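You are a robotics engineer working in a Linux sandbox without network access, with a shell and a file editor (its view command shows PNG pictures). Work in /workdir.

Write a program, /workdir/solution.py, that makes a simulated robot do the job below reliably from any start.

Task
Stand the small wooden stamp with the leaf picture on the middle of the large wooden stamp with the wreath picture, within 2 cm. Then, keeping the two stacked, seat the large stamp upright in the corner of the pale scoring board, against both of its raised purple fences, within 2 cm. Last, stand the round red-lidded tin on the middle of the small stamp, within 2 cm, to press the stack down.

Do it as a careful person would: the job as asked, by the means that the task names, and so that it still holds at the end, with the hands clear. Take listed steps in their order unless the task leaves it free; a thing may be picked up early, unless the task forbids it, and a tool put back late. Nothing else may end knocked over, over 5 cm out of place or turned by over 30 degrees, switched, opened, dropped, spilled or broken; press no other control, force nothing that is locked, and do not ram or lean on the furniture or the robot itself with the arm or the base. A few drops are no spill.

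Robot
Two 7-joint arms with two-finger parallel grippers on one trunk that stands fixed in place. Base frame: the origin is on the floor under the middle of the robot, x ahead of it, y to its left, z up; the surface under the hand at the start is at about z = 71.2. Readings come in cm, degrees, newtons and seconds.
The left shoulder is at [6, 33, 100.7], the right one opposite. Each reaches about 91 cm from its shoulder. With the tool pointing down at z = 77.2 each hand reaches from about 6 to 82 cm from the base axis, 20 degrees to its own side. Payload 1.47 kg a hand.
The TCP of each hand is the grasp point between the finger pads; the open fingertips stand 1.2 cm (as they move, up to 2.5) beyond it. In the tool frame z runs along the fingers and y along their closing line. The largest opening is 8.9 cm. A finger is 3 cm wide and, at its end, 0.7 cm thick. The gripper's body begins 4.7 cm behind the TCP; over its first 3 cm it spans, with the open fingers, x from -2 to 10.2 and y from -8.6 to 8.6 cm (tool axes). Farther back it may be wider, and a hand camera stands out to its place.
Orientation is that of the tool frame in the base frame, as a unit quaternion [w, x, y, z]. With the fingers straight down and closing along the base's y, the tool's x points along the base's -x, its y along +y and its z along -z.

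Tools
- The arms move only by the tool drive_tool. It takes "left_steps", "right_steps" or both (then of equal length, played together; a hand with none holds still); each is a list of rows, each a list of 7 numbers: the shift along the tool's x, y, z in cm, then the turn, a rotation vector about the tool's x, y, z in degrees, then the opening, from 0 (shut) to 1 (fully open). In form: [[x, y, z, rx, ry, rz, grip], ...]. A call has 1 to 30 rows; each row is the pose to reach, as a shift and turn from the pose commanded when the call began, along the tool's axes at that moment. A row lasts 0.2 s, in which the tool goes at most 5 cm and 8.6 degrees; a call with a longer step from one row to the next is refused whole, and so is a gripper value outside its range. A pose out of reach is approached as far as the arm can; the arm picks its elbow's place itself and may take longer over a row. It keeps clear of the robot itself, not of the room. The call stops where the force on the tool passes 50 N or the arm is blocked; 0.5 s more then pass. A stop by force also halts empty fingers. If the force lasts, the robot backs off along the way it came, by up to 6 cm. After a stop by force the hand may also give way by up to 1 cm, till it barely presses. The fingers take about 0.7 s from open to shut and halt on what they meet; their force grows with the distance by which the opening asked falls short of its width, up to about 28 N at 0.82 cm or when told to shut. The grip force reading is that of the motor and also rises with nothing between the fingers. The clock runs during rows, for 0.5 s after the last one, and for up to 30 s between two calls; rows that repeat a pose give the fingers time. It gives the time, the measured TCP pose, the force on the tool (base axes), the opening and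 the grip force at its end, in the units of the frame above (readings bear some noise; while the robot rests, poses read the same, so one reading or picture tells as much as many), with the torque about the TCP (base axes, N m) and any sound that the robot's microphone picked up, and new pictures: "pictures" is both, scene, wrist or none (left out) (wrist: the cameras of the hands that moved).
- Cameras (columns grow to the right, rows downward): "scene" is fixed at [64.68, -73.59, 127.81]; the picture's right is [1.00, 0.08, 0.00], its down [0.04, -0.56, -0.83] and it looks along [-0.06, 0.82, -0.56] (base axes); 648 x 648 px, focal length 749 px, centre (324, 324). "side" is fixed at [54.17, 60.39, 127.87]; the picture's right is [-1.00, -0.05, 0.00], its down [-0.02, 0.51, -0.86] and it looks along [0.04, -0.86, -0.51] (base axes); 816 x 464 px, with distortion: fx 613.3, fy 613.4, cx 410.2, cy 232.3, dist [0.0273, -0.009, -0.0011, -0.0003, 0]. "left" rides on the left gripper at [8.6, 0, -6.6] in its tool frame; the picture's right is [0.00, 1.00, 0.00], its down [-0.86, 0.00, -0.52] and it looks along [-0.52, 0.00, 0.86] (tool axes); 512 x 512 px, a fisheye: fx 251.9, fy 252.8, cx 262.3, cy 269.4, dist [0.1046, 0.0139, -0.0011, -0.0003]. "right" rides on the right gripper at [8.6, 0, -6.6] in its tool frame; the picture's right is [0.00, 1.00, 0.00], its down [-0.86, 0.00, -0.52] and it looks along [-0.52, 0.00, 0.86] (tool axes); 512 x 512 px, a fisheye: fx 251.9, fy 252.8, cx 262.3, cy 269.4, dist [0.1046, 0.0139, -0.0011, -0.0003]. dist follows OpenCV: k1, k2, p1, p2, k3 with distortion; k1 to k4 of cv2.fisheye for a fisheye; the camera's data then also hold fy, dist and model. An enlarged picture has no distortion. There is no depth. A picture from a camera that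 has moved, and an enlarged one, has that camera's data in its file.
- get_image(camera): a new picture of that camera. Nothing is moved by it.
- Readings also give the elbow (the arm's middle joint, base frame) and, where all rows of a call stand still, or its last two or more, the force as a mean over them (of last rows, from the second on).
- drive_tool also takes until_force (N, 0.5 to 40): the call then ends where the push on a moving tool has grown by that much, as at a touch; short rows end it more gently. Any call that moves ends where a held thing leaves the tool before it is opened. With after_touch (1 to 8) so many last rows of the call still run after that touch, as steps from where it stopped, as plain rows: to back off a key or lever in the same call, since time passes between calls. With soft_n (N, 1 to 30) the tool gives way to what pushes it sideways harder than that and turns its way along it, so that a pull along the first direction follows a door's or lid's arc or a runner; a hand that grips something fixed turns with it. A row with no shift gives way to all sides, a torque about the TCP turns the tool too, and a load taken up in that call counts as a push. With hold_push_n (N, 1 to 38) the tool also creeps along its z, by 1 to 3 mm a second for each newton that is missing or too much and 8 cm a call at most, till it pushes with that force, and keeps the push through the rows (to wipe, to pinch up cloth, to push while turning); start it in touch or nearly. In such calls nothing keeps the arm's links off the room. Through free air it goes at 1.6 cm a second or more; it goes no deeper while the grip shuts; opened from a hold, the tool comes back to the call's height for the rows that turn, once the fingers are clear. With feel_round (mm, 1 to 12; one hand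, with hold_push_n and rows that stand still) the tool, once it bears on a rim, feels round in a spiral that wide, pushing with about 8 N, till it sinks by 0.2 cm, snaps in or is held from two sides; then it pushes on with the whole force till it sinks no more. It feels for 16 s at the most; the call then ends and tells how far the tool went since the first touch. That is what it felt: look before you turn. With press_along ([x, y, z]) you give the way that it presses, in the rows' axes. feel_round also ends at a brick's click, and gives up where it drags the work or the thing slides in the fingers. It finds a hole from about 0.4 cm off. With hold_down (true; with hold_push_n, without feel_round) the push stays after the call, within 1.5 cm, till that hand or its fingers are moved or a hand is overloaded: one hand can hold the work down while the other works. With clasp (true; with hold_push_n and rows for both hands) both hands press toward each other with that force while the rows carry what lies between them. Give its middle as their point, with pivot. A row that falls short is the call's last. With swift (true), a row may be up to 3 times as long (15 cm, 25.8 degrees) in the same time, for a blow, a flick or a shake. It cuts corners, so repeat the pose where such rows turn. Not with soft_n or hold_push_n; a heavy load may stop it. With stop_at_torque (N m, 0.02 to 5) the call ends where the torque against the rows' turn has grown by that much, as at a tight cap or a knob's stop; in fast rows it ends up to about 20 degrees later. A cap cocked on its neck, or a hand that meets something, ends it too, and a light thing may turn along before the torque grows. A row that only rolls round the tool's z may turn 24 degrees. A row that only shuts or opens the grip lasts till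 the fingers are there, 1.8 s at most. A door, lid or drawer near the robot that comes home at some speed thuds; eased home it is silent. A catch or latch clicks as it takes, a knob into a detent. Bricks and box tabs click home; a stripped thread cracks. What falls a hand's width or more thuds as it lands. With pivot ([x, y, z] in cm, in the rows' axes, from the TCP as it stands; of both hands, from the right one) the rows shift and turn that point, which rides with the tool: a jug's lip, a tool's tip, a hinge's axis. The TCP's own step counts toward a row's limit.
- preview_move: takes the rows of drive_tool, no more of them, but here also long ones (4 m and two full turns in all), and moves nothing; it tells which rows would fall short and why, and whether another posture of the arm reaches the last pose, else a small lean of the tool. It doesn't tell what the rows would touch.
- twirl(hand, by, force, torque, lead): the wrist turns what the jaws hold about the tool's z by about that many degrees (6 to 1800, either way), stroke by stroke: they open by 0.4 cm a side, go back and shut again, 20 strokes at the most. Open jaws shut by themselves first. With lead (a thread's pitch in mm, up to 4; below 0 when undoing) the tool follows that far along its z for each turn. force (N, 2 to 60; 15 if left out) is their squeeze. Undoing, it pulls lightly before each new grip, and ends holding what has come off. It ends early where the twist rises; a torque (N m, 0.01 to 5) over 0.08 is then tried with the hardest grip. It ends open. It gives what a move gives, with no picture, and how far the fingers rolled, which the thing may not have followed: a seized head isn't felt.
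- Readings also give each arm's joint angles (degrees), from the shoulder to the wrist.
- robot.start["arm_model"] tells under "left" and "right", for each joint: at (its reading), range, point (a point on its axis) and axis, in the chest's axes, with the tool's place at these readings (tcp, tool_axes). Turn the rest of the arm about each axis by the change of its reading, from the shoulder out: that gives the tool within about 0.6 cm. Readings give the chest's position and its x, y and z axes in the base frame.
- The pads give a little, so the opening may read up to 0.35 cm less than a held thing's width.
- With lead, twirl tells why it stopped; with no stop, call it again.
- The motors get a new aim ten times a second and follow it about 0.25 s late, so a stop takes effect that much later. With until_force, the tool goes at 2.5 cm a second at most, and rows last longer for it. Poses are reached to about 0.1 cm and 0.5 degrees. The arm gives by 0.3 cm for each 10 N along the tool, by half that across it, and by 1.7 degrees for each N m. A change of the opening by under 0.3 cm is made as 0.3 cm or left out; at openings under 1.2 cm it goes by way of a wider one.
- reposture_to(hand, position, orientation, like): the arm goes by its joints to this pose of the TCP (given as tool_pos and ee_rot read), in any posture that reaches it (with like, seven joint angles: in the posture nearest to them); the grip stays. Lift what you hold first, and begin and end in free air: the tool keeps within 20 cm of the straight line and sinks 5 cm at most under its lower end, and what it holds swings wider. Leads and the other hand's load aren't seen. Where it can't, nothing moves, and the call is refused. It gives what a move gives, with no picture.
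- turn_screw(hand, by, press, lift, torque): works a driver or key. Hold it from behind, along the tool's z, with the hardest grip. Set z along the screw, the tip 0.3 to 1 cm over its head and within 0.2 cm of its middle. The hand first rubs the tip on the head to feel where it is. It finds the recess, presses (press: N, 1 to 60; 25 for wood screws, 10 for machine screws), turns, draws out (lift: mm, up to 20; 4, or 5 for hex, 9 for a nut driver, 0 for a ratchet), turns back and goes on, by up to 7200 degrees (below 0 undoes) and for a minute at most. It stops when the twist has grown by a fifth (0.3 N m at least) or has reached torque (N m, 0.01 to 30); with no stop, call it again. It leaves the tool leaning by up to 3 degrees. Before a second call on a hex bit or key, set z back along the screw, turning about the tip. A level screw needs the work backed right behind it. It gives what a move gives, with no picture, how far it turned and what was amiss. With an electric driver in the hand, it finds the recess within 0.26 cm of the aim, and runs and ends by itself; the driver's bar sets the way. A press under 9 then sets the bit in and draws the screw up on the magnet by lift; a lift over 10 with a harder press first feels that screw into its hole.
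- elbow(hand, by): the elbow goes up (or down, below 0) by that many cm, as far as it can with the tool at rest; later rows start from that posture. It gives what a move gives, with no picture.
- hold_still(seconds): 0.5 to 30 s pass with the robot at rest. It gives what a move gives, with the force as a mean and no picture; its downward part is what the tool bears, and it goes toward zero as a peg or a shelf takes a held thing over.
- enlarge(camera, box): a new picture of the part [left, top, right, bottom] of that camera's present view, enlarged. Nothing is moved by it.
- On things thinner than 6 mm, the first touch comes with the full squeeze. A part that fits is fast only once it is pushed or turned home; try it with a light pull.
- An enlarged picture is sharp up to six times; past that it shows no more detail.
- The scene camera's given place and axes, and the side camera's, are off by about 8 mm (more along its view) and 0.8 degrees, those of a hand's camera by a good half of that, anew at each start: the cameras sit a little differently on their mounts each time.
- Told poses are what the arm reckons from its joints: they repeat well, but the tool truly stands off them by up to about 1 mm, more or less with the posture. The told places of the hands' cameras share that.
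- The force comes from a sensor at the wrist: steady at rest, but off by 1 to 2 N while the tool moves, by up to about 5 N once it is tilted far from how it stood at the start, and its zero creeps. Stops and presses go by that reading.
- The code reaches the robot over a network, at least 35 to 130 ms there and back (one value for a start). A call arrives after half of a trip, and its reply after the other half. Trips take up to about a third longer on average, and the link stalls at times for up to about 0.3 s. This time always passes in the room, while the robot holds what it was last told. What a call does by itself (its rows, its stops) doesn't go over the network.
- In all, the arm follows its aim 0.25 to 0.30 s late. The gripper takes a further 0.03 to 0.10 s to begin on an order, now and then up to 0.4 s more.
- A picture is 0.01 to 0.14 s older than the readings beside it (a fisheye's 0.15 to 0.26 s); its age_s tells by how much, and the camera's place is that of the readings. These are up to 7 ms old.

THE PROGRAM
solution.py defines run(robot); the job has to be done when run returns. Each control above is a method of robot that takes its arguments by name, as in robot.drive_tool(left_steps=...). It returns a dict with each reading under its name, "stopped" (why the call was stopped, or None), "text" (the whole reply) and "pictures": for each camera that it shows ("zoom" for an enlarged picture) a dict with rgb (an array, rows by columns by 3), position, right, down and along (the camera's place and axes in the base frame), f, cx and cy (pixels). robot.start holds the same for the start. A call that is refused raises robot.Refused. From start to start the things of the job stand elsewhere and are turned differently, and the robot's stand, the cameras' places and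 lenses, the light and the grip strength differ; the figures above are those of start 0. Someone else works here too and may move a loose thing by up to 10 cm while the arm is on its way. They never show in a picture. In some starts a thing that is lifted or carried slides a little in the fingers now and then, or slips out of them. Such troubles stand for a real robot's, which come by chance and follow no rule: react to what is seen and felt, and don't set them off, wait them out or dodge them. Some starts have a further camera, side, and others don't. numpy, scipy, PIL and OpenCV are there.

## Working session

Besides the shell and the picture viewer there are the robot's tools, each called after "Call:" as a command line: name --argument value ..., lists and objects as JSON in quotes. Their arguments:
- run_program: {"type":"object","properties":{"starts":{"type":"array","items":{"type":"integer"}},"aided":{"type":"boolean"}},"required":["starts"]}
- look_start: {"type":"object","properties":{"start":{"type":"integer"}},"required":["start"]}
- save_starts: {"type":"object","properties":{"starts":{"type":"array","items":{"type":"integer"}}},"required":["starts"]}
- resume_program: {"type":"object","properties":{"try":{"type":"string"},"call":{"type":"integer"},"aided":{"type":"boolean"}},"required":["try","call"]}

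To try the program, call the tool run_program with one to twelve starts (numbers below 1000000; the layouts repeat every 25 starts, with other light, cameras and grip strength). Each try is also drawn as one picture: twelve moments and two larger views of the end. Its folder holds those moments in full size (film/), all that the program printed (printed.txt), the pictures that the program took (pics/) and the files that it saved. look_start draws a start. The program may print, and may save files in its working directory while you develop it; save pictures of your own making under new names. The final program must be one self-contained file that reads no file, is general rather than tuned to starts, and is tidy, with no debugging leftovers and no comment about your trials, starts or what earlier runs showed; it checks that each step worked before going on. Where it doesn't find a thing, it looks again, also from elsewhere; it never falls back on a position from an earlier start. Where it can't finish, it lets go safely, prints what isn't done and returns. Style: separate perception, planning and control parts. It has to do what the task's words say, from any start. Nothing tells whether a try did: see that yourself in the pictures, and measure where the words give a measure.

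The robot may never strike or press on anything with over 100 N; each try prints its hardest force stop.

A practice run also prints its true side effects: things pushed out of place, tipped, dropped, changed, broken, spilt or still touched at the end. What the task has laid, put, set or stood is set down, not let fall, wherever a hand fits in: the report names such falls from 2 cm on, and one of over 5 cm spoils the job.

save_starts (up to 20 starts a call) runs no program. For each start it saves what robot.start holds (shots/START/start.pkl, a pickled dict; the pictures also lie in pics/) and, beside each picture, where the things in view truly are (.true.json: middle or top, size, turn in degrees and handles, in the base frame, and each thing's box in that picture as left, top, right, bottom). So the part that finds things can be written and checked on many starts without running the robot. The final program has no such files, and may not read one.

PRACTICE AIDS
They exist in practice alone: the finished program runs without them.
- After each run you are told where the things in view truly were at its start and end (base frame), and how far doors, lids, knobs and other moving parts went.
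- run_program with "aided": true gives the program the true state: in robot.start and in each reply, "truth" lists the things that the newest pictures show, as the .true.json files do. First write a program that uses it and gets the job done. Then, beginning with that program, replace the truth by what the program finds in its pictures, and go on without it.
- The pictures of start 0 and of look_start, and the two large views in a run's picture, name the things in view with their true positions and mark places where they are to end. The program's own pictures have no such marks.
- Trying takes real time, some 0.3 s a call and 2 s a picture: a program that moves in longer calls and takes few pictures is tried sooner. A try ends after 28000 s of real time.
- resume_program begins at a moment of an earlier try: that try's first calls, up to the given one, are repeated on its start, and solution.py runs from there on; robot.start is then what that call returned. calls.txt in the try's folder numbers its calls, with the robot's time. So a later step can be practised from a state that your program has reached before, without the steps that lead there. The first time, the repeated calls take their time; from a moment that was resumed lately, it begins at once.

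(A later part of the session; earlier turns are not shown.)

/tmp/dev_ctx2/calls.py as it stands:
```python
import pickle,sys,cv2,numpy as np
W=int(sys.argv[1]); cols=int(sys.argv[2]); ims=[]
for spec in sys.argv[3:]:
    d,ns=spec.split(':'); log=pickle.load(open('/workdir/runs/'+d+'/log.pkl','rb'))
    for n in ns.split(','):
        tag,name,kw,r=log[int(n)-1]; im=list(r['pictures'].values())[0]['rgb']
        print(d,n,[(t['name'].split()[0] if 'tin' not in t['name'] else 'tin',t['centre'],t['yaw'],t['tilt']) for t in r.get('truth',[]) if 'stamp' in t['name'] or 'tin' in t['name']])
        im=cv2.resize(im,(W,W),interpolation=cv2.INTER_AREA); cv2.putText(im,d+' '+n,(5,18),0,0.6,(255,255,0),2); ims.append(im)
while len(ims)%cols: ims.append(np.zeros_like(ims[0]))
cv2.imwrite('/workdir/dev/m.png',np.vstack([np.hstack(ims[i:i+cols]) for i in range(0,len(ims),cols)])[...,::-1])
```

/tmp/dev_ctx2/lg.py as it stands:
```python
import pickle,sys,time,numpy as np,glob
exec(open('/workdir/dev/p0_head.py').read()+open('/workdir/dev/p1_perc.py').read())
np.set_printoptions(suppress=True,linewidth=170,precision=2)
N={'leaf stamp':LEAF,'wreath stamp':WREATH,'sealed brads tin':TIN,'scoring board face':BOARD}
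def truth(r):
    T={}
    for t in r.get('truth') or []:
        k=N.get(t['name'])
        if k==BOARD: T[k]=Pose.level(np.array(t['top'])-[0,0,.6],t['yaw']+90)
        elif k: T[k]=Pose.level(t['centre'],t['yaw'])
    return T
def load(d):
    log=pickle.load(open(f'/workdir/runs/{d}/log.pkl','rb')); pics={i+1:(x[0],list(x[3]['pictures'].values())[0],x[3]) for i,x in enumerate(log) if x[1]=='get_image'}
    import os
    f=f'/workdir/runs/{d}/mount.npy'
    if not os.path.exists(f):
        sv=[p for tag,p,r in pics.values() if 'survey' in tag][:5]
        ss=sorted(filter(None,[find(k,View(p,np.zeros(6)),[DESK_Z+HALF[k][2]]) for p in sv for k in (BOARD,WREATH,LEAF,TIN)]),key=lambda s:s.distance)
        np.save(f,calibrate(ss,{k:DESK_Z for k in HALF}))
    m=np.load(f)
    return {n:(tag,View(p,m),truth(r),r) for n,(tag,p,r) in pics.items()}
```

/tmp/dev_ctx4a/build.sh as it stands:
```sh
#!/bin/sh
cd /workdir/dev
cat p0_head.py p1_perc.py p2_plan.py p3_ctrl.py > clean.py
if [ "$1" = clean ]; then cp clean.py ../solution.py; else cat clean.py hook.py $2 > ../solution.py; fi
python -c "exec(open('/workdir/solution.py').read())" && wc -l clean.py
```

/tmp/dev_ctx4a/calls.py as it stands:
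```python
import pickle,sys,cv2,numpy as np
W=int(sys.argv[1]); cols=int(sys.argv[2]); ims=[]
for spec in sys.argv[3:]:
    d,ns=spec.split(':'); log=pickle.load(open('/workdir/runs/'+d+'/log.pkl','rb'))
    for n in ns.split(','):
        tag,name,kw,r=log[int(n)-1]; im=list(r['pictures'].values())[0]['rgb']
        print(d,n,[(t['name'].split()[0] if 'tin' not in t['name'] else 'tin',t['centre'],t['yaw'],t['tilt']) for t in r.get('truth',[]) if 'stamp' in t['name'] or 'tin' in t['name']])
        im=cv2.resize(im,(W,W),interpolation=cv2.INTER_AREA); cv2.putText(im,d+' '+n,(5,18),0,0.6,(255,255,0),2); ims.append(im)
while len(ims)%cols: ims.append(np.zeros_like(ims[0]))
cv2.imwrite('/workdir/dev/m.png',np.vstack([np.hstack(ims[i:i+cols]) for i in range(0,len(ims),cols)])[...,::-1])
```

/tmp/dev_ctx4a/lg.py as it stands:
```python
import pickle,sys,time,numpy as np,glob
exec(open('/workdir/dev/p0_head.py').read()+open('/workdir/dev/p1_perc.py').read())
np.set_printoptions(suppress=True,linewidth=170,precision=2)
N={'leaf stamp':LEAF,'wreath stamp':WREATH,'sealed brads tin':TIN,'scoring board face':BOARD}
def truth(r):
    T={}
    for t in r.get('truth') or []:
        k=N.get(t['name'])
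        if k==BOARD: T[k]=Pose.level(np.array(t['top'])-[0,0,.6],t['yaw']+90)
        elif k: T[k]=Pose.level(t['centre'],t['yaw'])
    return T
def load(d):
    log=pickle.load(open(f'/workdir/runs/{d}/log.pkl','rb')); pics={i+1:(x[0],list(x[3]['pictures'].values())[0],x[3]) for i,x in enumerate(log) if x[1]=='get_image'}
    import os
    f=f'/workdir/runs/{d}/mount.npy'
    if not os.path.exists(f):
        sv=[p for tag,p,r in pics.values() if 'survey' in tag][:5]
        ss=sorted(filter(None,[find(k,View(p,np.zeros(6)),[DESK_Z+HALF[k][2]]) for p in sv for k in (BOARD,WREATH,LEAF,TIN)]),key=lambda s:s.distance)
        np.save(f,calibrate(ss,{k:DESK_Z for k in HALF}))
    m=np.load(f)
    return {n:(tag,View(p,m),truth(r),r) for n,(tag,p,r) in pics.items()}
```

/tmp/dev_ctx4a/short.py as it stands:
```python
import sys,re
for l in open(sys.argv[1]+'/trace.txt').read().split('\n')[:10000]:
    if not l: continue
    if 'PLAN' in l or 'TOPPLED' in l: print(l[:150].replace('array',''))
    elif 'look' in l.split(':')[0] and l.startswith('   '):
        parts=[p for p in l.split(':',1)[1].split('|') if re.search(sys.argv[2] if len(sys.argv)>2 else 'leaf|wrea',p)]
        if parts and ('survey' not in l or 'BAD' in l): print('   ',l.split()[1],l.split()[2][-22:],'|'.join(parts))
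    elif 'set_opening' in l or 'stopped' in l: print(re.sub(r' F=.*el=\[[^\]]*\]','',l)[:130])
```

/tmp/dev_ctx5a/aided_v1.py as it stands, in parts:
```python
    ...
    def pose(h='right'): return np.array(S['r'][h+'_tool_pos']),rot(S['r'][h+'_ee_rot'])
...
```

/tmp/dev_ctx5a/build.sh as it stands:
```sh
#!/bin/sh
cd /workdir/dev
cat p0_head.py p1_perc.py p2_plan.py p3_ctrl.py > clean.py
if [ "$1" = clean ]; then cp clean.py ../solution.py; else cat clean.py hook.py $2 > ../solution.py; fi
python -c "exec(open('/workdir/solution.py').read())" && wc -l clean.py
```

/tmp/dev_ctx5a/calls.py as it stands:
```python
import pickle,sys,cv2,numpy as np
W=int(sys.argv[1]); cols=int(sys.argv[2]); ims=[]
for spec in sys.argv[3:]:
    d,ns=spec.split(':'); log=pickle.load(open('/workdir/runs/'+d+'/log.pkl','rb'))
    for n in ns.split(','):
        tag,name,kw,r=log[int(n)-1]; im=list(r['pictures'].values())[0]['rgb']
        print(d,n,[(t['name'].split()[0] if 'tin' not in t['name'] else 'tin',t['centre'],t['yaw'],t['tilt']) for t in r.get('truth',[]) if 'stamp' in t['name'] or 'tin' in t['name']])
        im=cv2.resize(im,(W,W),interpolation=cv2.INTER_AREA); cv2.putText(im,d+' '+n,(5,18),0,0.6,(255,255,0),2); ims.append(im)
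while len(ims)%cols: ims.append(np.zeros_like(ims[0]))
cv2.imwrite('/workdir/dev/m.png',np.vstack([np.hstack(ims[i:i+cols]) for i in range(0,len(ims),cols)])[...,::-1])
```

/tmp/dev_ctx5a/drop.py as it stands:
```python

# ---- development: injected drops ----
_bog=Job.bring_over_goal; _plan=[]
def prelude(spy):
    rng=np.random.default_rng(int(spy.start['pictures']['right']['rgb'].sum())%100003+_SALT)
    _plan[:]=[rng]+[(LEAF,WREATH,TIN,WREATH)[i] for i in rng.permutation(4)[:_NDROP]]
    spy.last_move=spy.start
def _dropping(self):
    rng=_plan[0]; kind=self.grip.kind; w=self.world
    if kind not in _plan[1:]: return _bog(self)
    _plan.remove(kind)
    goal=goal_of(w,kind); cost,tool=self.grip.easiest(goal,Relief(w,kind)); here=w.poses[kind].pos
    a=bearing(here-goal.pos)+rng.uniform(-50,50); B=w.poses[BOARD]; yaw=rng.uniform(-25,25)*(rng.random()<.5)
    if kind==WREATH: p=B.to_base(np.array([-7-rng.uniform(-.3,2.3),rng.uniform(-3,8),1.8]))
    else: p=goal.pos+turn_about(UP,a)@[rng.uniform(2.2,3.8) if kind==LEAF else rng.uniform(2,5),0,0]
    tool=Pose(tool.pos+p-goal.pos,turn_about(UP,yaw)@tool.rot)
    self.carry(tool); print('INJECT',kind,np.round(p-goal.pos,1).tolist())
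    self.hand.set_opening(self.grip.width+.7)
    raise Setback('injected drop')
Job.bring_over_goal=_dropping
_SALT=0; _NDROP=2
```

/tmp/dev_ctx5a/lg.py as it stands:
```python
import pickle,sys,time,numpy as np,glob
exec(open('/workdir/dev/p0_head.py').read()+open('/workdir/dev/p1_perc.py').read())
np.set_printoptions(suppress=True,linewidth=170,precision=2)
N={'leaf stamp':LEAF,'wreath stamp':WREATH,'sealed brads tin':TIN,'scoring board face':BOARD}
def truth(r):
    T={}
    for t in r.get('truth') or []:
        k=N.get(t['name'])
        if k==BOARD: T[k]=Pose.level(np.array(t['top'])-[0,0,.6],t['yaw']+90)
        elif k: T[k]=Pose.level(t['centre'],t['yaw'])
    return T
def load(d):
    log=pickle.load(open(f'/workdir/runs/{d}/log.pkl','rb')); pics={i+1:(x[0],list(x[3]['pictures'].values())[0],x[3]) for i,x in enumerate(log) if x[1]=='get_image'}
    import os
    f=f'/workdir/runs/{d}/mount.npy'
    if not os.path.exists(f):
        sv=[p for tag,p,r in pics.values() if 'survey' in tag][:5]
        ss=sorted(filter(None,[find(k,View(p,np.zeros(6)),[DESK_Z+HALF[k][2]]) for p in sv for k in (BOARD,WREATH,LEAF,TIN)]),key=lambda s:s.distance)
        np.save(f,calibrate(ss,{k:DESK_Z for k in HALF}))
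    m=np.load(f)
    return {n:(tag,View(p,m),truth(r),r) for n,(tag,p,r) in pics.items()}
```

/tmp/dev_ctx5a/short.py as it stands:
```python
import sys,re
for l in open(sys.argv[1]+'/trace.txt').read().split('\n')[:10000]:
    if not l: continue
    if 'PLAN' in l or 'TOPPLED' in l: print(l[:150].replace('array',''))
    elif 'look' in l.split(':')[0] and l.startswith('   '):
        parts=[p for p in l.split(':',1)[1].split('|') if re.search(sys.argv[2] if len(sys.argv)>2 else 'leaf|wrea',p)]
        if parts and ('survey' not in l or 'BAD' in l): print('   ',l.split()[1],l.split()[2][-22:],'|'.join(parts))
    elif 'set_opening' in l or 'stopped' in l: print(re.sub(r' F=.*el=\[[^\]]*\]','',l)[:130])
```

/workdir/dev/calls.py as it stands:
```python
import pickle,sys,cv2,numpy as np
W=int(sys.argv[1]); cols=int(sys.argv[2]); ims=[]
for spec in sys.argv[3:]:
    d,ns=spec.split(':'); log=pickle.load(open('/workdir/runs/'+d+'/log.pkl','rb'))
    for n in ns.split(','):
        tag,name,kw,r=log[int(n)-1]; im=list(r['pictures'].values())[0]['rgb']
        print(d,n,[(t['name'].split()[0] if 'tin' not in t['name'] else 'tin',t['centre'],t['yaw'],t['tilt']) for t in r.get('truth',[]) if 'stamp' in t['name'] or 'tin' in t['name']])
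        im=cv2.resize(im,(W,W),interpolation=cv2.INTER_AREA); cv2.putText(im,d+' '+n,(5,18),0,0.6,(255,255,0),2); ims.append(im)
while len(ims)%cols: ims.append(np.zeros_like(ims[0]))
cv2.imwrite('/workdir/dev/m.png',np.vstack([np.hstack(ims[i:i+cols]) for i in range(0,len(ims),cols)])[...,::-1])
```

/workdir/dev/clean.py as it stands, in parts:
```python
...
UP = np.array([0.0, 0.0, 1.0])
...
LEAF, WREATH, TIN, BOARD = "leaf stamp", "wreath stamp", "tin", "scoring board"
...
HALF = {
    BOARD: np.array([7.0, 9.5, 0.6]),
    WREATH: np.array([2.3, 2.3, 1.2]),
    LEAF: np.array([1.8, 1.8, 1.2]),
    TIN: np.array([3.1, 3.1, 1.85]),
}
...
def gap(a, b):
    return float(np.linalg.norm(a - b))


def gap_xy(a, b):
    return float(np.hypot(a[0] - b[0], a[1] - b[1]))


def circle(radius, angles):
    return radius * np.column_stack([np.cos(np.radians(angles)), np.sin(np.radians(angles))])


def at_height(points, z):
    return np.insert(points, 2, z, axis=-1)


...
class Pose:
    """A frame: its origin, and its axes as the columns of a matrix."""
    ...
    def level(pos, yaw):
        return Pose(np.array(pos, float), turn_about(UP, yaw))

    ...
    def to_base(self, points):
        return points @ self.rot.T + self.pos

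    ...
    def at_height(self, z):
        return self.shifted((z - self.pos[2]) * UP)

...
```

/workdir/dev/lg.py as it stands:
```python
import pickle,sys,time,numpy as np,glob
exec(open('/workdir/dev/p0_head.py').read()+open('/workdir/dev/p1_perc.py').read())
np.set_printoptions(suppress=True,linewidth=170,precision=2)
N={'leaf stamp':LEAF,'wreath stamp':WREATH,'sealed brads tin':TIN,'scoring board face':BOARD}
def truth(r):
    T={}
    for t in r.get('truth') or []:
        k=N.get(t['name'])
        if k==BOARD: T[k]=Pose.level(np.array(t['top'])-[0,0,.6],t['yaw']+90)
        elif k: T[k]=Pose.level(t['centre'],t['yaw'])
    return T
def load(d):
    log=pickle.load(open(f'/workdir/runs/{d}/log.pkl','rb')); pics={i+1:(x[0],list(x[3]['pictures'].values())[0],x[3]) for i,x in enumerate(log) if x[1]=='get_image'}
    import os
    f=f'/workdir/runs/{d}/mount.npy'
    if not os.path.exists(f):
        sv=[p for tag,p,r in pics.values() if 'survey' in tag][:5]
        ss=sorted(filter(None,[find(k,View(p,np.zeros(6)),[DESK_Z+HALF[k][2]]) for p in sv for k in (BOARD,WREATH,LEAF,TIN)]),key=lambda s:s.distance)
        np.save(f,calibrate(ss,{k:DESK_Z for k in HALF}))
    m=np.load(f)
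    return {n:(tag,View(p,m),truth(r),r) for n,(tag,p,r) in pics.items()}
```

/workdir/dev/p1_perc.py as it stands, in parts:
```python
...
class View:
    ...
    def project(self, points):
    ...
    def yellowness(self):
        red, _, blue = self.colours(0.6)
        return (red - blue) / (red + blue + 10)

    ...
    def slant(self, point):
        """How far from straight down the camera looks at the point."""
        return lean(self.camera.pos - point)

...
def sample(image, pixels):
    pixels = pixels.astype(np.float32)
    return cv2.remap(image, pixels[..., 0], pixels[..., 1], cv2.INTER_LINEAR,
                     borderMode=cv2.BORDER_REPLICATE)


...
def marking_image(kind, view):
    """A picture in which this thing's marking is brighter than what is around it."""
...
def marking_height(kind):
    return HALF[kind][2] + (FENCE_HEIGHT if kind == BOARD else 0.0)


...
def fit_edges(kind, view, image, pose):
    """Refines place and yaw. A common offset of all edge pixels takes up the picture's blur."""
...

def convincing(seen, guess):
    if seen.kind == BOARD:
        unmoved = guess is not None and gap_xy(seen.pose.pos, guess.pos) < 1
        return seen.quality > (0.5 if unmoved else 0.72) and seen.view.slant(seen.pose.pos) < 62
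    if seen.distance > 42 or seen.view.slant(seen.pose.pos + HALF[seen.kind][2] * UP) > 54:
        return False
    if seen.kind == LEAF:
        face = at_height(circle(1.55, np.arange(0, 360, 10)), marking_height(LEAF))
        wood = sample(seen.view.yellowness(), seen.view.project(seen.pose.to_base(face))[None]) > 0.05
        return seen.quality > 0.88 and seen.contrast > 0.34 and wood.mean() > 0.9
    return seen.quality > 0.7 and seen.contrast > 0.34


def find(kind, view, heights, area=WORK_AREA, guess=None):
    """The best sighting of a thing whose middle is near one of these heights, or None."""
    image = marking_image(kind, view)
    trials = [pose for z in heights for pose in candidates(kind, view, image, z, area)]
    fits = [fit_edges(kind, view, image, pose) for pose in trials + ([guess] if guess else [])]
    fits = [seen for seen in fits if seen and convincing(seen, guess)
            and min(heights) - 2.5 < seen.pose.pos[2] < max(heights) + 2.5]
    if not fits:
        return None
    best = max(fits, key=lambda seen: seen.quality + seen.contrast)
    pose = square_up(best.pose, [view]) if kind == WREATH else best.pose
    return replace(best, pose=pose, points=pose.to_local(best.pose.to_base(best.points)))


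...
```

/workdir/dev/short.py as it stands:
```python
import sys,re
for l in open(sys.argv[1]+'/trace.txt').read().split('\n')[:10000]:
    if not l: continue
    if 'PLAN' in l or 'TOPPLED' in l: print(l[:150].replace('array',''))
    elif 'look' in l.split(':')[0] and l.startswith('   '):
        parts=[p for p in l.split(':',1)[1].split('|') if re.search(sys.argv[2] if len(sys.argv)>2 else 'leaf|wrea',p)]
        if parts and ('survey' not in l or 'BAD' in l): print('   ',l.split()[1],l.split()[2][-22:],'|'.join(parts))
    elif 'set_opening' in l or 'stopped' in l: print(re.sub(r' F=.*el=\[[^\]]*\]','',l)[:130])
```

```bash
cd /workdir; sed -n 1,2000p runs/014_start7/trace.txt | grep -n -B14 -A3 "look 115 " | cut -c1-260; cat runs/014_start7/printed.txt | head -20; python dev/calls.py 512 2 014_start7:115; grep -n "does not sit" runs/01[45]*/printed.txt
```

```text
67-99 review>look_down>travel>move t=241.2 r p=[77.19, -25.7, 84.91] o=8.87 g=0.1 F=[-0.2, 0.3, 0.0] q=[-136, -51, 132, 90, 64, 32, -38] el=[27, -19, 116] 
68-   look 100 review>look_down>look: scor [78.5, -10.1, 71.8] e=[0.1, -0.1, -0.0] y=-0 | tin [81.3, -25.2, 73.0] e=[0.0, -0.2, 0.0] y=0
69-102 review>look_down>travel>move t=244.9 r p=[56.93, -16.18, 83.75] o=8.87 g=0.0 F=[0.1, 0.1, -0.3] q=[-111, -21, 136, 131, 71, 9, -56] el=[14, -21, 127] 
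70-   look 103 review>look_down>look: scor [78.5, -10.2, 71.8] e=[0.1, -0.2, -0.0] y=-0 | leaf [61.2, -15.0, 72.4] e=[0.1, -0.1, 0.0] y=-0 | tin [81.3, -25.2, 73.0] e=[0.0, -0.2, 0.0] y=0
71-105 review>look_down>travel>move t=248.1 r p=[65.43, -7.89, 83.58] o=8.87 g=0.2 F=[-0.3, 0.0, -0.3] q=[-115, -40, 136, 108, 65, 22, -46] el=[18, -15, 121] 
72-   look 106 review>look_down>look: scor [78.4, -10.1, 71.8] e=[0.0, -0.1, 0.0] y=-0 | wrea [69.1, -6.3, 72.4] e=[-0.4, -0.1, -0.6] y=0 tilt20 | leaf [61.1, -15.0, 72.4] e=[-0.0, -0.1, 0.0] y=-0
73-   PLAN leaf right 15>15 h 18>4 to [68.8, -6.3, 77.1]
74-108 pick_up>travel>move t=251.2 r p=[60.74, -15.11, 80.66] o=8.87 g=0.1 F=[0.1, 0.2, -0.2] q=[-113, -38, 128, 115, 53, 34, -35] el=[18, -16, 122] 
75-   look 109 pick_up>confirm>look: leaf [61.2, -15.0, 72.4] e=[0.1, -0.1, 0.0] y=-0
76-110 pick_up>move t=253.4 r p=[60.88, -15.02, 80.66] o=5.4 g=0.1 F=[-0.2, 0.0, -0.1] q=[-113, -39, 128, 114, 53, 35, -35] el=[18, -16, 122] 
77-111 pick_up>feel t=256.6 r p=[60.85, -15.11, 74.66] o=5.4 g=0.1 F=[-0.1, 0.3, 0.0] q=[-119, -45, 136, 112, 62, 30, -42] el=[20, -14, 119] 
78-   look 112 pick_up>confirm>look: leaf [61.1, -15.0, 72.4] e=[0.0, -0.1, 0.0] y=-0
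79-113 pick_up>set_opening t=259.6 r p=[60.84, -15.11, 74.66] o=3.6 g=22.5 F=[-0.2, 0.4, 0.0] q=[-119, -45, 136, 112, 62, 30, -42] el=[20, -14, 119] 
80-114 bring_over_goal>carry>move t=262.2 r p=[60.83, -6.84, 76.88] o=3.6 g=22.2 F=[0.0, 0.1, -0.3] q=[-107, -51, 129, 105, 55, 36, -11] el=[17, -11, 117] 
81:   look 115 bring_over_goal>check_load>look: wrea [69.3, -6.3, 72.4] e=[-0.2, -0.1, -0.6] y=0 tilt20 | leaf? [61.1, -6.8, 74.6] e=[0.0, -0.0, 0.0] y=-1
82-116 free_hand>leave_on_free_spot>carry>move t=265.5 r p=[58.74, -7.26, 76.91] o=3.6 g=22.3 F=[0.0, 0.1, -0.3] q=[-111, -43, 135, 111, 56, 31, -37] el=[18, -13, 120] 
83-117 free_hand>leave_on_free_spot>set_down>move t=266.5 r p=[58.82, -7.14, 76.92] o=3.6 g=21.9 F=[-0.1, -0.3, -0.3] q=[-112, -43, 136, 111, 56, 32, -37] el=[18, -13, 120] 
84-118 free_hand>leave_on_free_spot>set_down>feel t=271.6 r p=[58.65, -7.14, 74.67] o=3.6 g=22.6 F=[0.1, 0.1, 0.4] q=[-113, -45, 138, 110, 59, 30, -40] el=[18, -13, 119] stopped in row 22 (right hand): the force on the tool changed by as much as was asked; the
Putting the leaf stamp aside.
Putting the leaf stamp aside.
Setback: the leaf stamp does not sit in the hand as it should.
Setback: the leaf stamp is not where it was.
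Setback: the fingers met something on their way around the leaf stamp.
Setback: the leaf stamp is not where it was.
Putting the leaf stamp aside.
Setback: the leaf stamp is not where it was.
Setback: the leaf stamp is not where it was.
Setback: the leaf stamp is not where it was.
Setback: the leaf stamp is not where it was.
Putting the leaf stamp aside.
Setback: the leaf stamp is not where it was.
Putting the leaf stamp aside.
Setback: the leaf stamp is not where it was.
Setback: the leaf stamp is not where it was.
Putting the leaf stamp aside.
Setback: the leaf stamp is not where it was.
Putting the leaf stamp aside.
Setback: the leaf stamp is not where it was.
014_start7 115 [('leaf', [61.1, -6.8, 74.6], -175.0, 0), ('wreath', [69.5, -6.2, 73.0], 94.0, 20), ('tin', [81.3, -25.0, 73.0], 90.0, 0)]
runs/014_start7/printed.txt:3:Setback: the leaf stamp does not sit in the hand as it should.
runs/015_start25/printed.txt:14:Setback: the leaf stamp does not sit in the hand as it should.
```

View /workdir/dev/m.png

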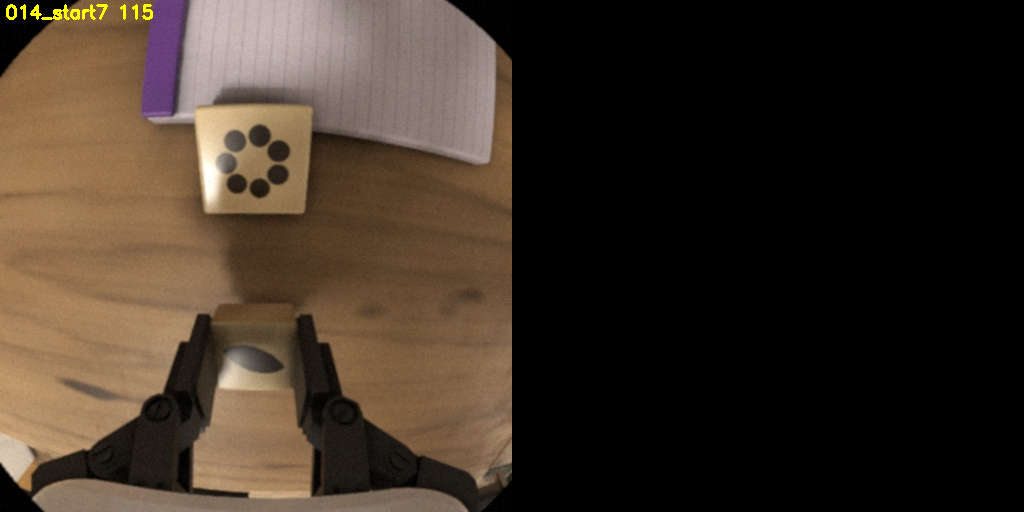

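```bash
cd /workdir; grep -n "leaf?" runs/015_start25/trace.txt | cut -c1-250; cat > /tmp/t1.py <<'EOF'
exec(open('/workdir/dev/lg.py').read())
import re
for d in sys.argv[1:]:
    P=load(d)
    for n,(tag,v,T,r) in P.items():
        if ('check_load' in tag or 'confirm' in tag) and LEAF in T:
            tl=[t for t in r['truth'] if t['name']=='leaf stamp'][0]
            if tl['tilt']>3 or gap(T[LEAF].pos,v.camera.pos)>20: continue
            if TIN in T and gap_xy(T[TIN].pos,T[LEAF].pos)<4: continue
            best=None
            for yaw in (0,90):
                s=fit_edges(LEAF,v,marking_image(LEAF,v),T[LEAF]@Pose.level([0,0,0],yaw))
                if s and (best is None or s.quality>best.quality): best=s
            s=best
            if s is None: print(d,n,tag[-25:],'none'); continue
            face = at_height(circle(1.55, np.arange(0, 360, 10)), marking_height(LEAF))
            wood = sample(v.yellowness(), v.project(s.pose.to_base(face))[None]) > 0.05
            if not convincing(s,None) or s.quality<.93 or s.contrast<.38 or wood.mean()<.97: print(d,n,tag[-25:],convincing(s,None),f"q={s.quality:.2f} c={s.contrast:.2f} wood={wood.mean():.2f} slant={v.slant(s.pose.pos+1.2*UP):.0f} d={s.distance:.0f} e={gap(s.pose.pos,T[LEAF].pos):.2f}")
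EOF
ls runs | tr '\n' ' '; timeout 550 python /tmp/t1.py 014_start7 015_start25
```

```text
460:   look 700 _dropping>bring_over_goal>check_load>look: scor [81.8, -4.9, 71.8] e=[-0.2, 0.1, -0.0] y=0 | wrea [72.8, -5.7, 73.3] e=[-0.7, 0.0, 0.2] y=-0 tilt22 BAD | leaf? [64.8, -5.2, 74.7] e=[-0.6, 0.1, -0.1] y=-1 tilt22
003_start0 004_start0 005_start1 005_start10 005_start11 005_start12 005_start2 005_start3 005_start4 005_start5 005_start6 005_start7 005_start8 005_start9 006_start1 006_start3 007_start10 007_start11 007_start12 007_start13 007_start14 007_start2 007_start4 007_start5 007_start6 007_start7 007_start8 007_start9 008_start0 009_start0 009_start2 009_start3 010_start11 010_start4 010_start6 010_start7 010_start8 011_start15 011_start16 011_start17 011_start18 011_start19 011_start20 011_start21 011_start22 011_start23 011_start24 012_start1 012_start10 012_start12 012_start13 012_start14 012_start15 012_start5 012_start9 013_start8 014_start7 015_start25 015_start28 015_start31 015_start33 015_start38 015_start41 014_start7 115 over_goal>check_load>look False q=0.71 c=0.32 wood=1.00 slant=36 d=12 e=0.26
```

```bash
cd /workdir; (OMP_NUM_THREADS=1 timeout 570 python /tmp/t1.py $(ls runs | grep -E '^(009|010|011)') > /tmp/a & OMP_NUM_THREADS=1 timeout 570 python /tmp/t1.py $(ls runs | grep -E '^(012|013|015)') > /tmp/b; wait); cat /tmp/a /tmp/b
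```

```text
009_start3 20 pick_up>confirm>look False q=0.21 c=0.45 wood=0.97 slant=14 d=8 e=11.42
010_start7 23 pick_up>confirm>look False q=0.68 c=0.38 wood=1.00 slant=43 d=15 e=0.14
012_start12 20 pick_up>confirm>look none
012_start12 89 pick_up>confirm>look none
012_start12 105 pick_up>confirm>look none
012_start14 20 pick_up>confirm>look none
015_start41 23 pick_up>confirm>look False q=0.33 c=0.16 wood=0.36 slant=40 d=16 e=1.15
```

```bash
cd /workdir; python dev/calls.py 400 3 010_start7:23 012_start12:20,89,105 012_start14:20 015_start41:23 | cut -c1-200; cat runs/010_start7/printed.txt runs/012_start12/printed.txt;  python dev/short.py runs/012_start12 | cut -c1-200 | head -70
```

```text
010_start7 23 [('leaf', [62.7, 6.9, 72.4], -151.0, 0), ('wreath', [64.4, -7.4, 72.4], 98.0, 0), ('tin', [81.3, -25.0, 73.0], 90.0, 0)]
012_start12 20 [('leaf', [63.8, 6.1, 72.4], -123.0, 0), ('wreath', [64.9, -16.2, 72.4], 18.0, 0), ('tin', [65.3, -27.0, 73.0], 89.0, 0)]
012_start12 89 [('leaf', [83.5, -9.9, 76.1], -180.0, 0), ('wreath', [83.5, -9.9, 73.7], 0.0, 0), ('tin', [67.9, -23.3, 73.0], 72.0, 0)]
012_start12 105 [('leaf', [83.5, -9.9, 76.1], -180.0, 0), ('wreath', [83.5, -9.9, 73.7], 0.0, 0), ('tin', [69.0, -17.7, 73.0], 47.0, 0)]
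012_start14 20 [('leaf', [56.3, 5.8, 72.4], 141.0, 0), ('wreath', [57.5, -13.9, 72.4], -66.0, 0), ('tin', [78.0, -23.7, 73.0], 179.0, 0)]
015_start41 23 [('leaf', [61.5, 2.9, 72.4], -102.0, 0), ('wreath', [56.1, -2.1, 72.4], -4.0, 0), ('tin', [80.3, -26.6, 73.0], -173.0, 0)]
Setback: the fingers did not take the leaf stamp.
All three steps are done.
Setback: the leaf stamp is not where it was.
Setback: stopped in row 9 (right hand): the held thing left the tool; the commanded pose is now the measured one.
Setback: stopped in row 10 (right hand): the held thing left the tool; the commanded pose is now the measured one.
All three steps are done.
   PLAN leaf right 30>30 h 56>18 to [64.3, -16.4, 77.2]
    20 pick_up>confirm>look:  leaf [63.5, 5.7, 72.4] e=[-0.3, -0.4, 0.0] y=-0
    24 review>look_down>look:  wrea [64.8, -16.1, 72.4] e=[-0.1, 0.1, 0.0] y=0 
    27 review>look_down>look:  wrea [64.8, -16.1, 72.4] e=[-0.1, 0.1, 0.0] y=0 | leaf [64.5, 8.4, 72.4] e=[-0.1, 0.1, 0.0] y=0
   PLAN leaf right 30>30 h 58>18 to [64.3, -16.3, 77.2]
    30 pick_up>confirm>look:  leaf [64.4, 8.3, 72.4] e=[-0.2, 0.0, 0.0] y=-0
    33 pick_up>confirm>look:  leaf [64.4, 8.4, 72.4] e=[-0.2, 0.1, 0.0] y=-0
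34 pick_up>set_opening t=62.9 r p=[64.17, 7.92, 74.86] o=3.6 g=22.1 
    36 _goal>check_load>look:  wrea [64.7, -16.0, 72.4] e=[-0.2, 0.2, 0.0] y=0 | leaf [57.2, -18.5, 74.5] e=[-0.1, 0.2, -0.1] y=-0 
    38 _goal>check_load>look:  leaf [64.8, -16.0, 77.0] e=[-0.1, 0.2, -0.1] y=0 
40 set_down>feel t=81.0 r p=[64.25, -16.22, 77.24] o=3.6 g=21.4 stopped in row 23 (right hand): the force on the tool changed by a
41 let_go>set_opening t=82.4 r p=[64.25, -16.22, 77.24] o=5.39 g=0.0 
    45 review>look_down>look:  wrea [64.8, -16.0, 72.4] e=[-0.1, 0.2, 0.0] y=0 | leaf [64.8, -16.0, 74.8] e=[-0.1, 0.1, 0.0] y=0 
   PLAN wreath right 30>30 h 18>0 to [82.7, -10.2, 75.9]
    48 pick_up>confirm>look:  leaf [64.8, -16.0, 74.8] e=[-0.1, 0.1, 0.0] y=0
    51 pick_up>confirm>look:  leaf [64.8, -16.0, 74.8] e=[-0.1, 0.1, 0.0] y=0
52 pick_up>set_opening t=99.2 r p=[64.34, -16.19, 74.72] o=4.59 g=21.3 
    54 _goal>check_load>look:  wrea? [75.0, -10.1, 76.4] e=[-0.0, 0.2, -0.0] y=0 | leaf [74.9, -10.1, 78.7] e=[-0.1, 0.1, -0.1] y=0
    56 _goal>check_load>look:  wrea? [82.4, -10.8, 76.4] e=[-0.1, 0.2, -0.1] y=0 | leaf [82.4, -10.8, 78.8] e=[-0.1, 0.1, -0.1] y=0
58 seat>set_down>feel t=114.0 r p=[81.9, -10.86, 75.97] o=4.59 g=21.9 stopped in row 27 (right hand): the force on the tool change
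62 seat>set_down>feel t=121.1 r p=[82.95, -9.85, 76.04] o=4.59 g=21.8 stopped in row 5 (right hand): the force on the tool changed
63 let_go>set_opening t=122.5 r p=[82.95, -9.85, 76.03] o=6.39 g=0.0 
    67 review>look_down>look:  wrea [83.3, -9.7, 73.6] e=[-0.2, 0.2, -0.1] y=0 | leaf [83.3, -9.7, 76.0] e=[-0.2, 0.2, -0.1] y=0
   PLAN tin right 30>30 h 6>17 to [83.1, -9.8, 80.5]
74 pick_up>set_opening t=140.3 r p=[64.99, -26.98, 74.43] o=6.17 g=26.7 
75 bring_over_goal>carry>move t=142.4 r p=[68.43, -22.07, 79.15] o=5.33 g=0.1 stopped in row 9 (right hand): the held thing left t
76 free_hand>let_go>set_opening t=143.8 r p=[68.39, -22.11, 79.11] o=8.0 g=0.1 
    80 review>look_down>look:  leaf [83.3, -9.7, 76.0] e=[-0.2, 0.2, -0.1] y=0 
    83 review>look_down>look:  wrea [83.4, -9.8, 73.6] e=[-0.1, 0.1, -0.1] y=0 | leaf [83.4, -9.8, 76.0] e=[-0.1, 0.1, -0.1] y=0 
   PLAN tin right 30>30 h 9>17 to [83.2, -9.9, 80.5]
    86 pick_up>confirm>look:  leaf [83.4, -9.8, 76.0] e=[-0.1, 0.1, -0.1] y=0 
90 pick_up>set_opening t=165.2 r p=[67.6, -23.11, 74.51] o=6.2 g=26.2 
91 bring_over_goal>carry>move t=167.9 r p=[71.97, -17.03, 79.12] o=5.39 g=0.1 stopped in row 10 (right hand): the held thing left 
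92 free_hand>let_go>set_opening t=169.3 r p=[71.98, -17.07, 79.11] o=7.97 g=0.1 
    96 review>look_down>look:  leaf [83.5, -9.7, 76.0] e=[-0.0, 0.2, -0.1] y=0 
    99 review>look_down>look:  wrea [83.4, -9.8, 73.6] e=[-0.1, 0.1, -0.1] y=0 | leaf [83.4, -9.8, 76.0] e=[-0.1, 0.1, -0.1] y=0 
   PLAN tin right 30>30 h 14>17 to [83.1, -9.9, 80.5]
    102 pick_up>confirm>look:  leaf [83.4, -9.7, 76.0] e=[-0.1, 0.2, -0.1] y=0 
106 pick_up>set_opening t=189.4 r p=[68.69, -17.58, 74.47] o=6.2 g=26.6 
    108 _goal>check_load>look:  leaf [83.4, -9.8, 76.0] e=[-0.1, 0.1, -0.1] y=0 
113 set_down>feel t=206.9 r p=[83.22, -9.87, 80.58] o=6.2 g=26.4 stopped in row 3 (right hand): the force on the tool changed by a
114 let_go>set_opening t=208.3 r p=[83.19, -9.92, 80.52] o=8.09 g=0.1 
```

View /workdir/dev/m.png

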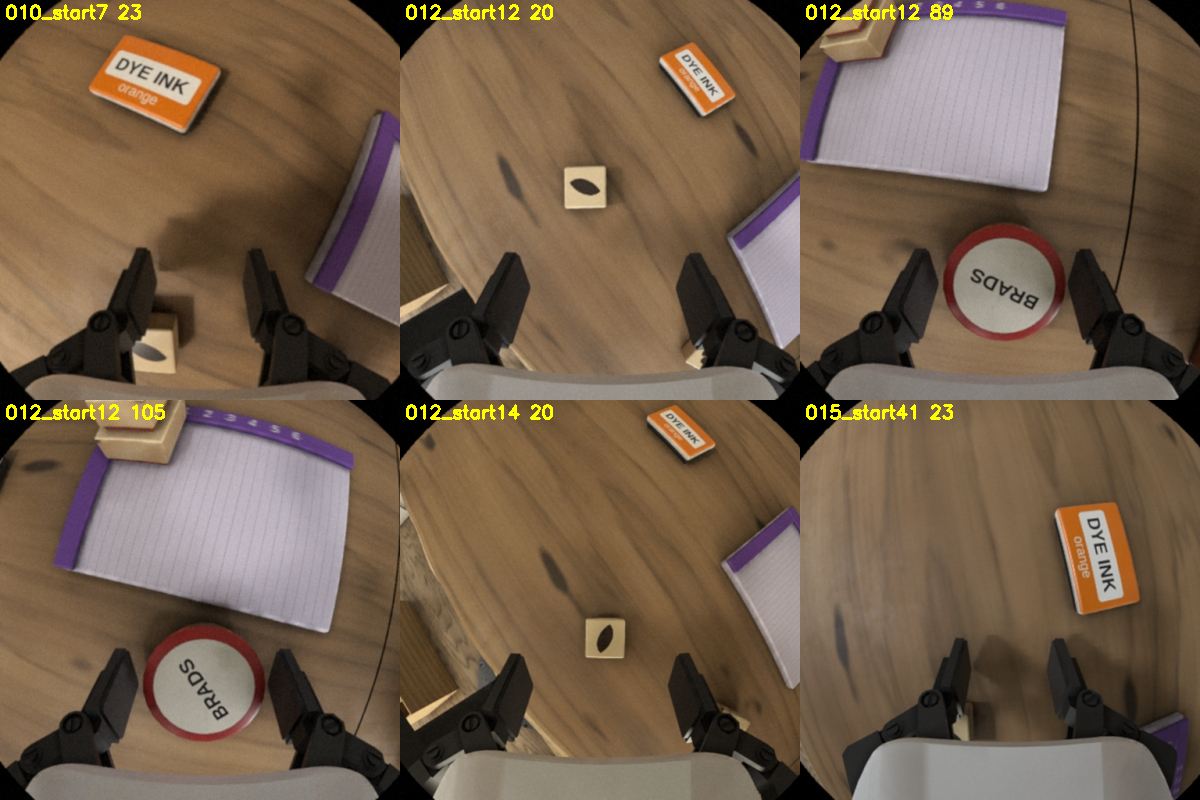

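```bash
cd /workdir/dev; python - <<'EOF'
p=open('p1_perc.py').read()
a=p.index('def convincing('); b=p.index('def find(kind')
p=p[:a]+'''def convincing(seen, guess):
    """Less is asked of a thing that is found where it was, since part may be hidden or in glare."""
    unmoved = guess is not None and gap_xy(seen.pose.pos, guess.pos) < 1
    if seen.kind == BOARD:
        return seen.quality > (0.5 if unmoved else 0.72) and seen.view.slant(seen.pose.pos) < 62
    if seen.distance > 42 or seen.view.slant(seen.pose.pos + HALF[seen.kind][2] * UP) > 54:
        return False
    if seen.kind == LEAF:
        face = at_height(circle(1.55, np.arange(0, 360, 10)), marking_height(LEAF))
        wood = sample(seen.view.yellowness(), seen.view.project(seen.pose.to_base(face))[None]) > 0.05
        quality, contrast = (0.65, 0.25) if unmoved and seen.distance < 14 else (0.88, 0.34)
        return seen.quality > quality and seen.contrast > contrast and wood.mean() > 0.9
    return seen.quality > 0.7 and seen.contrast > 0.34


'''+p[b:]
open('p1_perc.py','w').write(p)
EOF
./build.sh dev drop.py
```

```text
1376 clean.py
```

Call:
run_program --starts '[25,33,28,7]' --aided true

```text
start 25: the program ran to its end; ended at 718 s after 466 calls; force stops 0; side effects: none; picture: runs/016_start25/film.png
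truly, at the start (base frame, cm): leaf stamp middle [56.5, 5.8, 72.4], turned 139.0 degrees; wreath stamp middle [56.7, -4.0, 72.4], turned -141.0 degrees; scoring board face top [81.9, -5.0, 72.4], turned -90.0 degrees; sealed brads tin middle [75.5, -25.7, 73.0], turned 128.0 degrees; sealed ink pad middle [81.9, 20.0, 72.1], turned -90.0 degrees; scoring board middle [81.9, -5.0, 72.0], turned -90.0 degrees
truly, at the end (base frame, cm): leaf stamp middle [85.6, 0.9, 76.1], turned 91.0 degrees; wreath stamp middle [85.6, 1.0, 73.7], turned -179.0 degrees; scoring board face top [82.3, -4.7, 72.4], turned -90.0 degrees; sealed brads tin middle [85.7, 0.9, 79.1], turned 129.0 degrees; scoring board middle [82.3, -4.7, 72.0], turned -90.0 degrees; sealed ink pad middle [81.9, 20.0, 72.1], turned -90.0 degrees; felt pen middle [111.2, 0.3, 101.7], turned 122.0 degrees; felt pen middle [111.2, 1.8, 101.7], turned -52.0 degrees; felt pen middle [111.1, -2.8, 101.7], turned -41.0 degrees; felt pen middle [111.2, -4.2, 101.3], turned 140.0 degrees; felt pen middle [112.4, -1.6, 101.7], turned -113.0 degrees; felt pen middle [112.6, -0.5, 101.4], turned -23.0 degrees; felt pen middle [112.6, -2.8, 101.4], turned 21.0 degrees; felt pen middle [112.8, 2.5, 101.1], turned -117.0 degrees; felt pen middle [112.5, -4.6, 101.3], turned -67.0 degrees; jute pouch middle [113.5, -1.1, 102.4], turned -90.0 degrees
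INJECT wreath stamp [-11.3, -6.1, 0.0]
Setback: injected drop.
Putting the wreath stamp aside.
INJECT wreath stamp [-11.7, -5.1, 0.0]
Setback: injected drop.
Putting the leaf stamp aside.
Setback: stopped in row 14 (right hand): the held thing left the tool; the commanded pose is now the measured one.
Putting the leaf stamp aside.
Setback: the fingers met something on their way around the leaf stamp.
Putting the leaf stamp aside.
Putting the wreath stamp aside.
Setback: stopped in row 5 (right hand): the held thing left the tool; the commanded pose is now the measured one.
Setback: stopped in row 12 (right hand): the held thing left the tool; the commanded pose is now the measured one.
All three steps are done.

start 33: the program ran to its end; ended at 533 s after 364 calls; force stops 0; side effects: tin g tipped; tin g was dropped, not set down; picture: runs/016_start33/film.png
truly, at the start (base frame, cm): leaf stamp middle [61.7, 4.2, 72.4], turned -156.0 degrees; wreath stamp middle [58.6, -10.3, 72.4], turned 29.0 degrees; scoring board face top [70.0, -10.0, 72.4], turned -90.0 degrees; sealed brads tin middle [48.1, -21.8, 73.0], turned -65.0 degrees; scoring board middle [70.0, -10.0, 72.0], turned -90.0 degrees; sealed ink pad middle [70.0, 15.0, 72.1], turned -90.0 degrees; thick leather planner middle [68.5, -57.5, 75.4], turned -93.0 degrees
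truly, at the end (base frame, cm): leaf stamp middle [73.6, -4.0, 76.1], turned -179.0 degrees; wreath stamp middle [73.7, -4.2, 73.7], turned -1.0 degrees; scoring board face top [70.3, -9.8, 72.4], turned -90.0 degrees; sealed brads tin middle [70.7, -18.6, 74.2], turned 50.0 degrees; scoring board middle [70.3, -9.8, 72.0], turned -90.0 degrees; sealed ink pad middle [70.0, 15.0, 72.1], turned -90.0 degrees; middle desk unit top drawer middle [58.4, 40.5, 60.3], slid to 0.0 (shut 0.0, open 31.3)
truly, parts that move: middle desk unit top drawer slides from 0 (shut) to 313 (open) mm: 0 at the start, 0 to 0 on the way, 0 at the end; middle desk unit second drawer slides from 0 (shut) to 313 (open) mm: 0 at the start, 0 to 0 on the way, 0 at the end
INJECT leaf stamp [3.1, 2.1, 0.0]
Setback: injected drop.
Putting the leaf stamp aside.
Setback: stopped in row 9 (right hand): the held thing left the tool; the commanded pose is now the measured one.
Putting the leaf stamp aside.
Putting the wreath stamp aside.
INJECT tin [-1.5, -3.9, 0.0]
Setback: injected drop.
Stopping: the tin can't be found.
Not done: stand the tin on the leaf stamp.

start 28: the program ran to its end; ended at 506 s after 319 calls; force stops 0; side effects: none; picture: runs/016_start28/film.png
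truly, at the start (base frame, cm): leaf stamp middle [65.4, 3.2, 72.4], turned 2.0 degrees; wreath stamp middle [60.7, -5.4, 72.4], turned -116.0 degrees; scoring board face top [75.0, -12.7, 72.4], turned -90.0 degrees; sealed brads tin middle [44.5, -14.8, 73.0], turned -79.0 degrees; scoring board middle [75.0, -12.7, 72.0], turned -90.0 degrees; thick leather planner middle [68.5, -57.5, 75.4], turned -93.0 degrees; sealed ink pad middle [75.0, 12.3, 72.1], turned -90.0 degrees; thin leather planner middle [67.0, -58.0, 72.5], turned -91.0 degrees
truly, at the end (base frame, cm): leaf stamp middle [78.7, -6.7, 76.1], turned 90.0 degrees; wreath stamp middle [78.7, -6.8, 73.7], turned -180.0 degrees; scoring board face top [75.3, -12.5, 72.4], turned -90.0 degrees; sealed brads tin middle [78.8, -6.7, 79.1], turned -85.0 degrees; scoring board middle [75.3, -12.5, 72.0], turned -90.0 degrees; sealed ink pad middle [75.0, 12.3, 72.1], turned -90.0 degrees; middle desk unit top drawer middle [58.4, 40.5, 60.3], slid to 0.0 (shut 0.0, open 31.3)
truly, parts that move: middle desk unit top drawer slides from 0 (shut) to 313 (open) mm: 0 at the start, 0 to 0 on the way, 0 at the end; middle desk unit second drawer slides from 0 (shut) to 313 (open) mm: 0 at the start, 0 to 0 on the way, 0 at the end
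INJECT wreath stamp [-11.4, -4.9, 0.0]
Setback: injected drop.
Putting the wreath stamp aside.
INJECT wreath stamp [-11.8, -4.6, 0.0]
Setback: injected drop.
Putting the leaf stamp aside.
Putting the wreath stamp aside.
All three steps are done.

start 7: the program ran to its end; ended at 610 s after 406 calls; force stops 0; side effects: none; picture: runs/016_start7/film.png
truly, at the start (base frame, cm): leaf stamp middle [68.8, 6.3, 72.4], turned -152.0 degrees; wreath stamp middle [64.4, -7.4, 72.4], turned 98.0 degrees; scoring board face top [78.4, -10.0, 72.4], turned -90.0 degrees; sealed brads tin middle [81.3, -25.0, 73.0], turned 90.0 degrees; sealed ink pad middle [78.4, 15.0, 72.1], turned -90.0 degrees
truly, at the end (base frame, cm): leaf stamp middle [82.1, -3.7, 76.1], turned 179.0 degrees; wreath stamp middle [81.9, -4.1, 73.7], turned 90.0 degrees; scoring board face top [78.5, -9.7, 72.4], turned -90.0 degrees; sealed brads tin middle [82.1, -3.6, 79.1], turned 100.0 degrees; scoring board middle [78.5, -9.7, 72.0], turned -90.0 degrees; sealed ink pad middle [78.4, 15.0, 72.1], turned -90.0 degrees
truly, parts that move: middle desk unit top drawer slides from 0 (shut) to 313 (open) mm: 0 at the start, 0 to 0 on the way, 0 at the end
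INJECT wreath stamp [-10.9, -4.9, 0.0]
Setback: injected drop.
Putting the leaf stamp aside.
Putting the leaf stamp aside.
Setback: stopped in row 29 (right hand): the held thing left the tool; the commanded pose is now the measured one.
Putting the leaf stamp aside.
Putting the leaf stamp aside.
Putting the wreath stamp aside.
Setback: stopped in row 14 (right hand): the held thing left the tool; the commanded pose is now the measured one.
Setback: stopped in row 10 (right hand): the held thing left the tool; the commanded pose is now the measured one.
All three steps are done.
```

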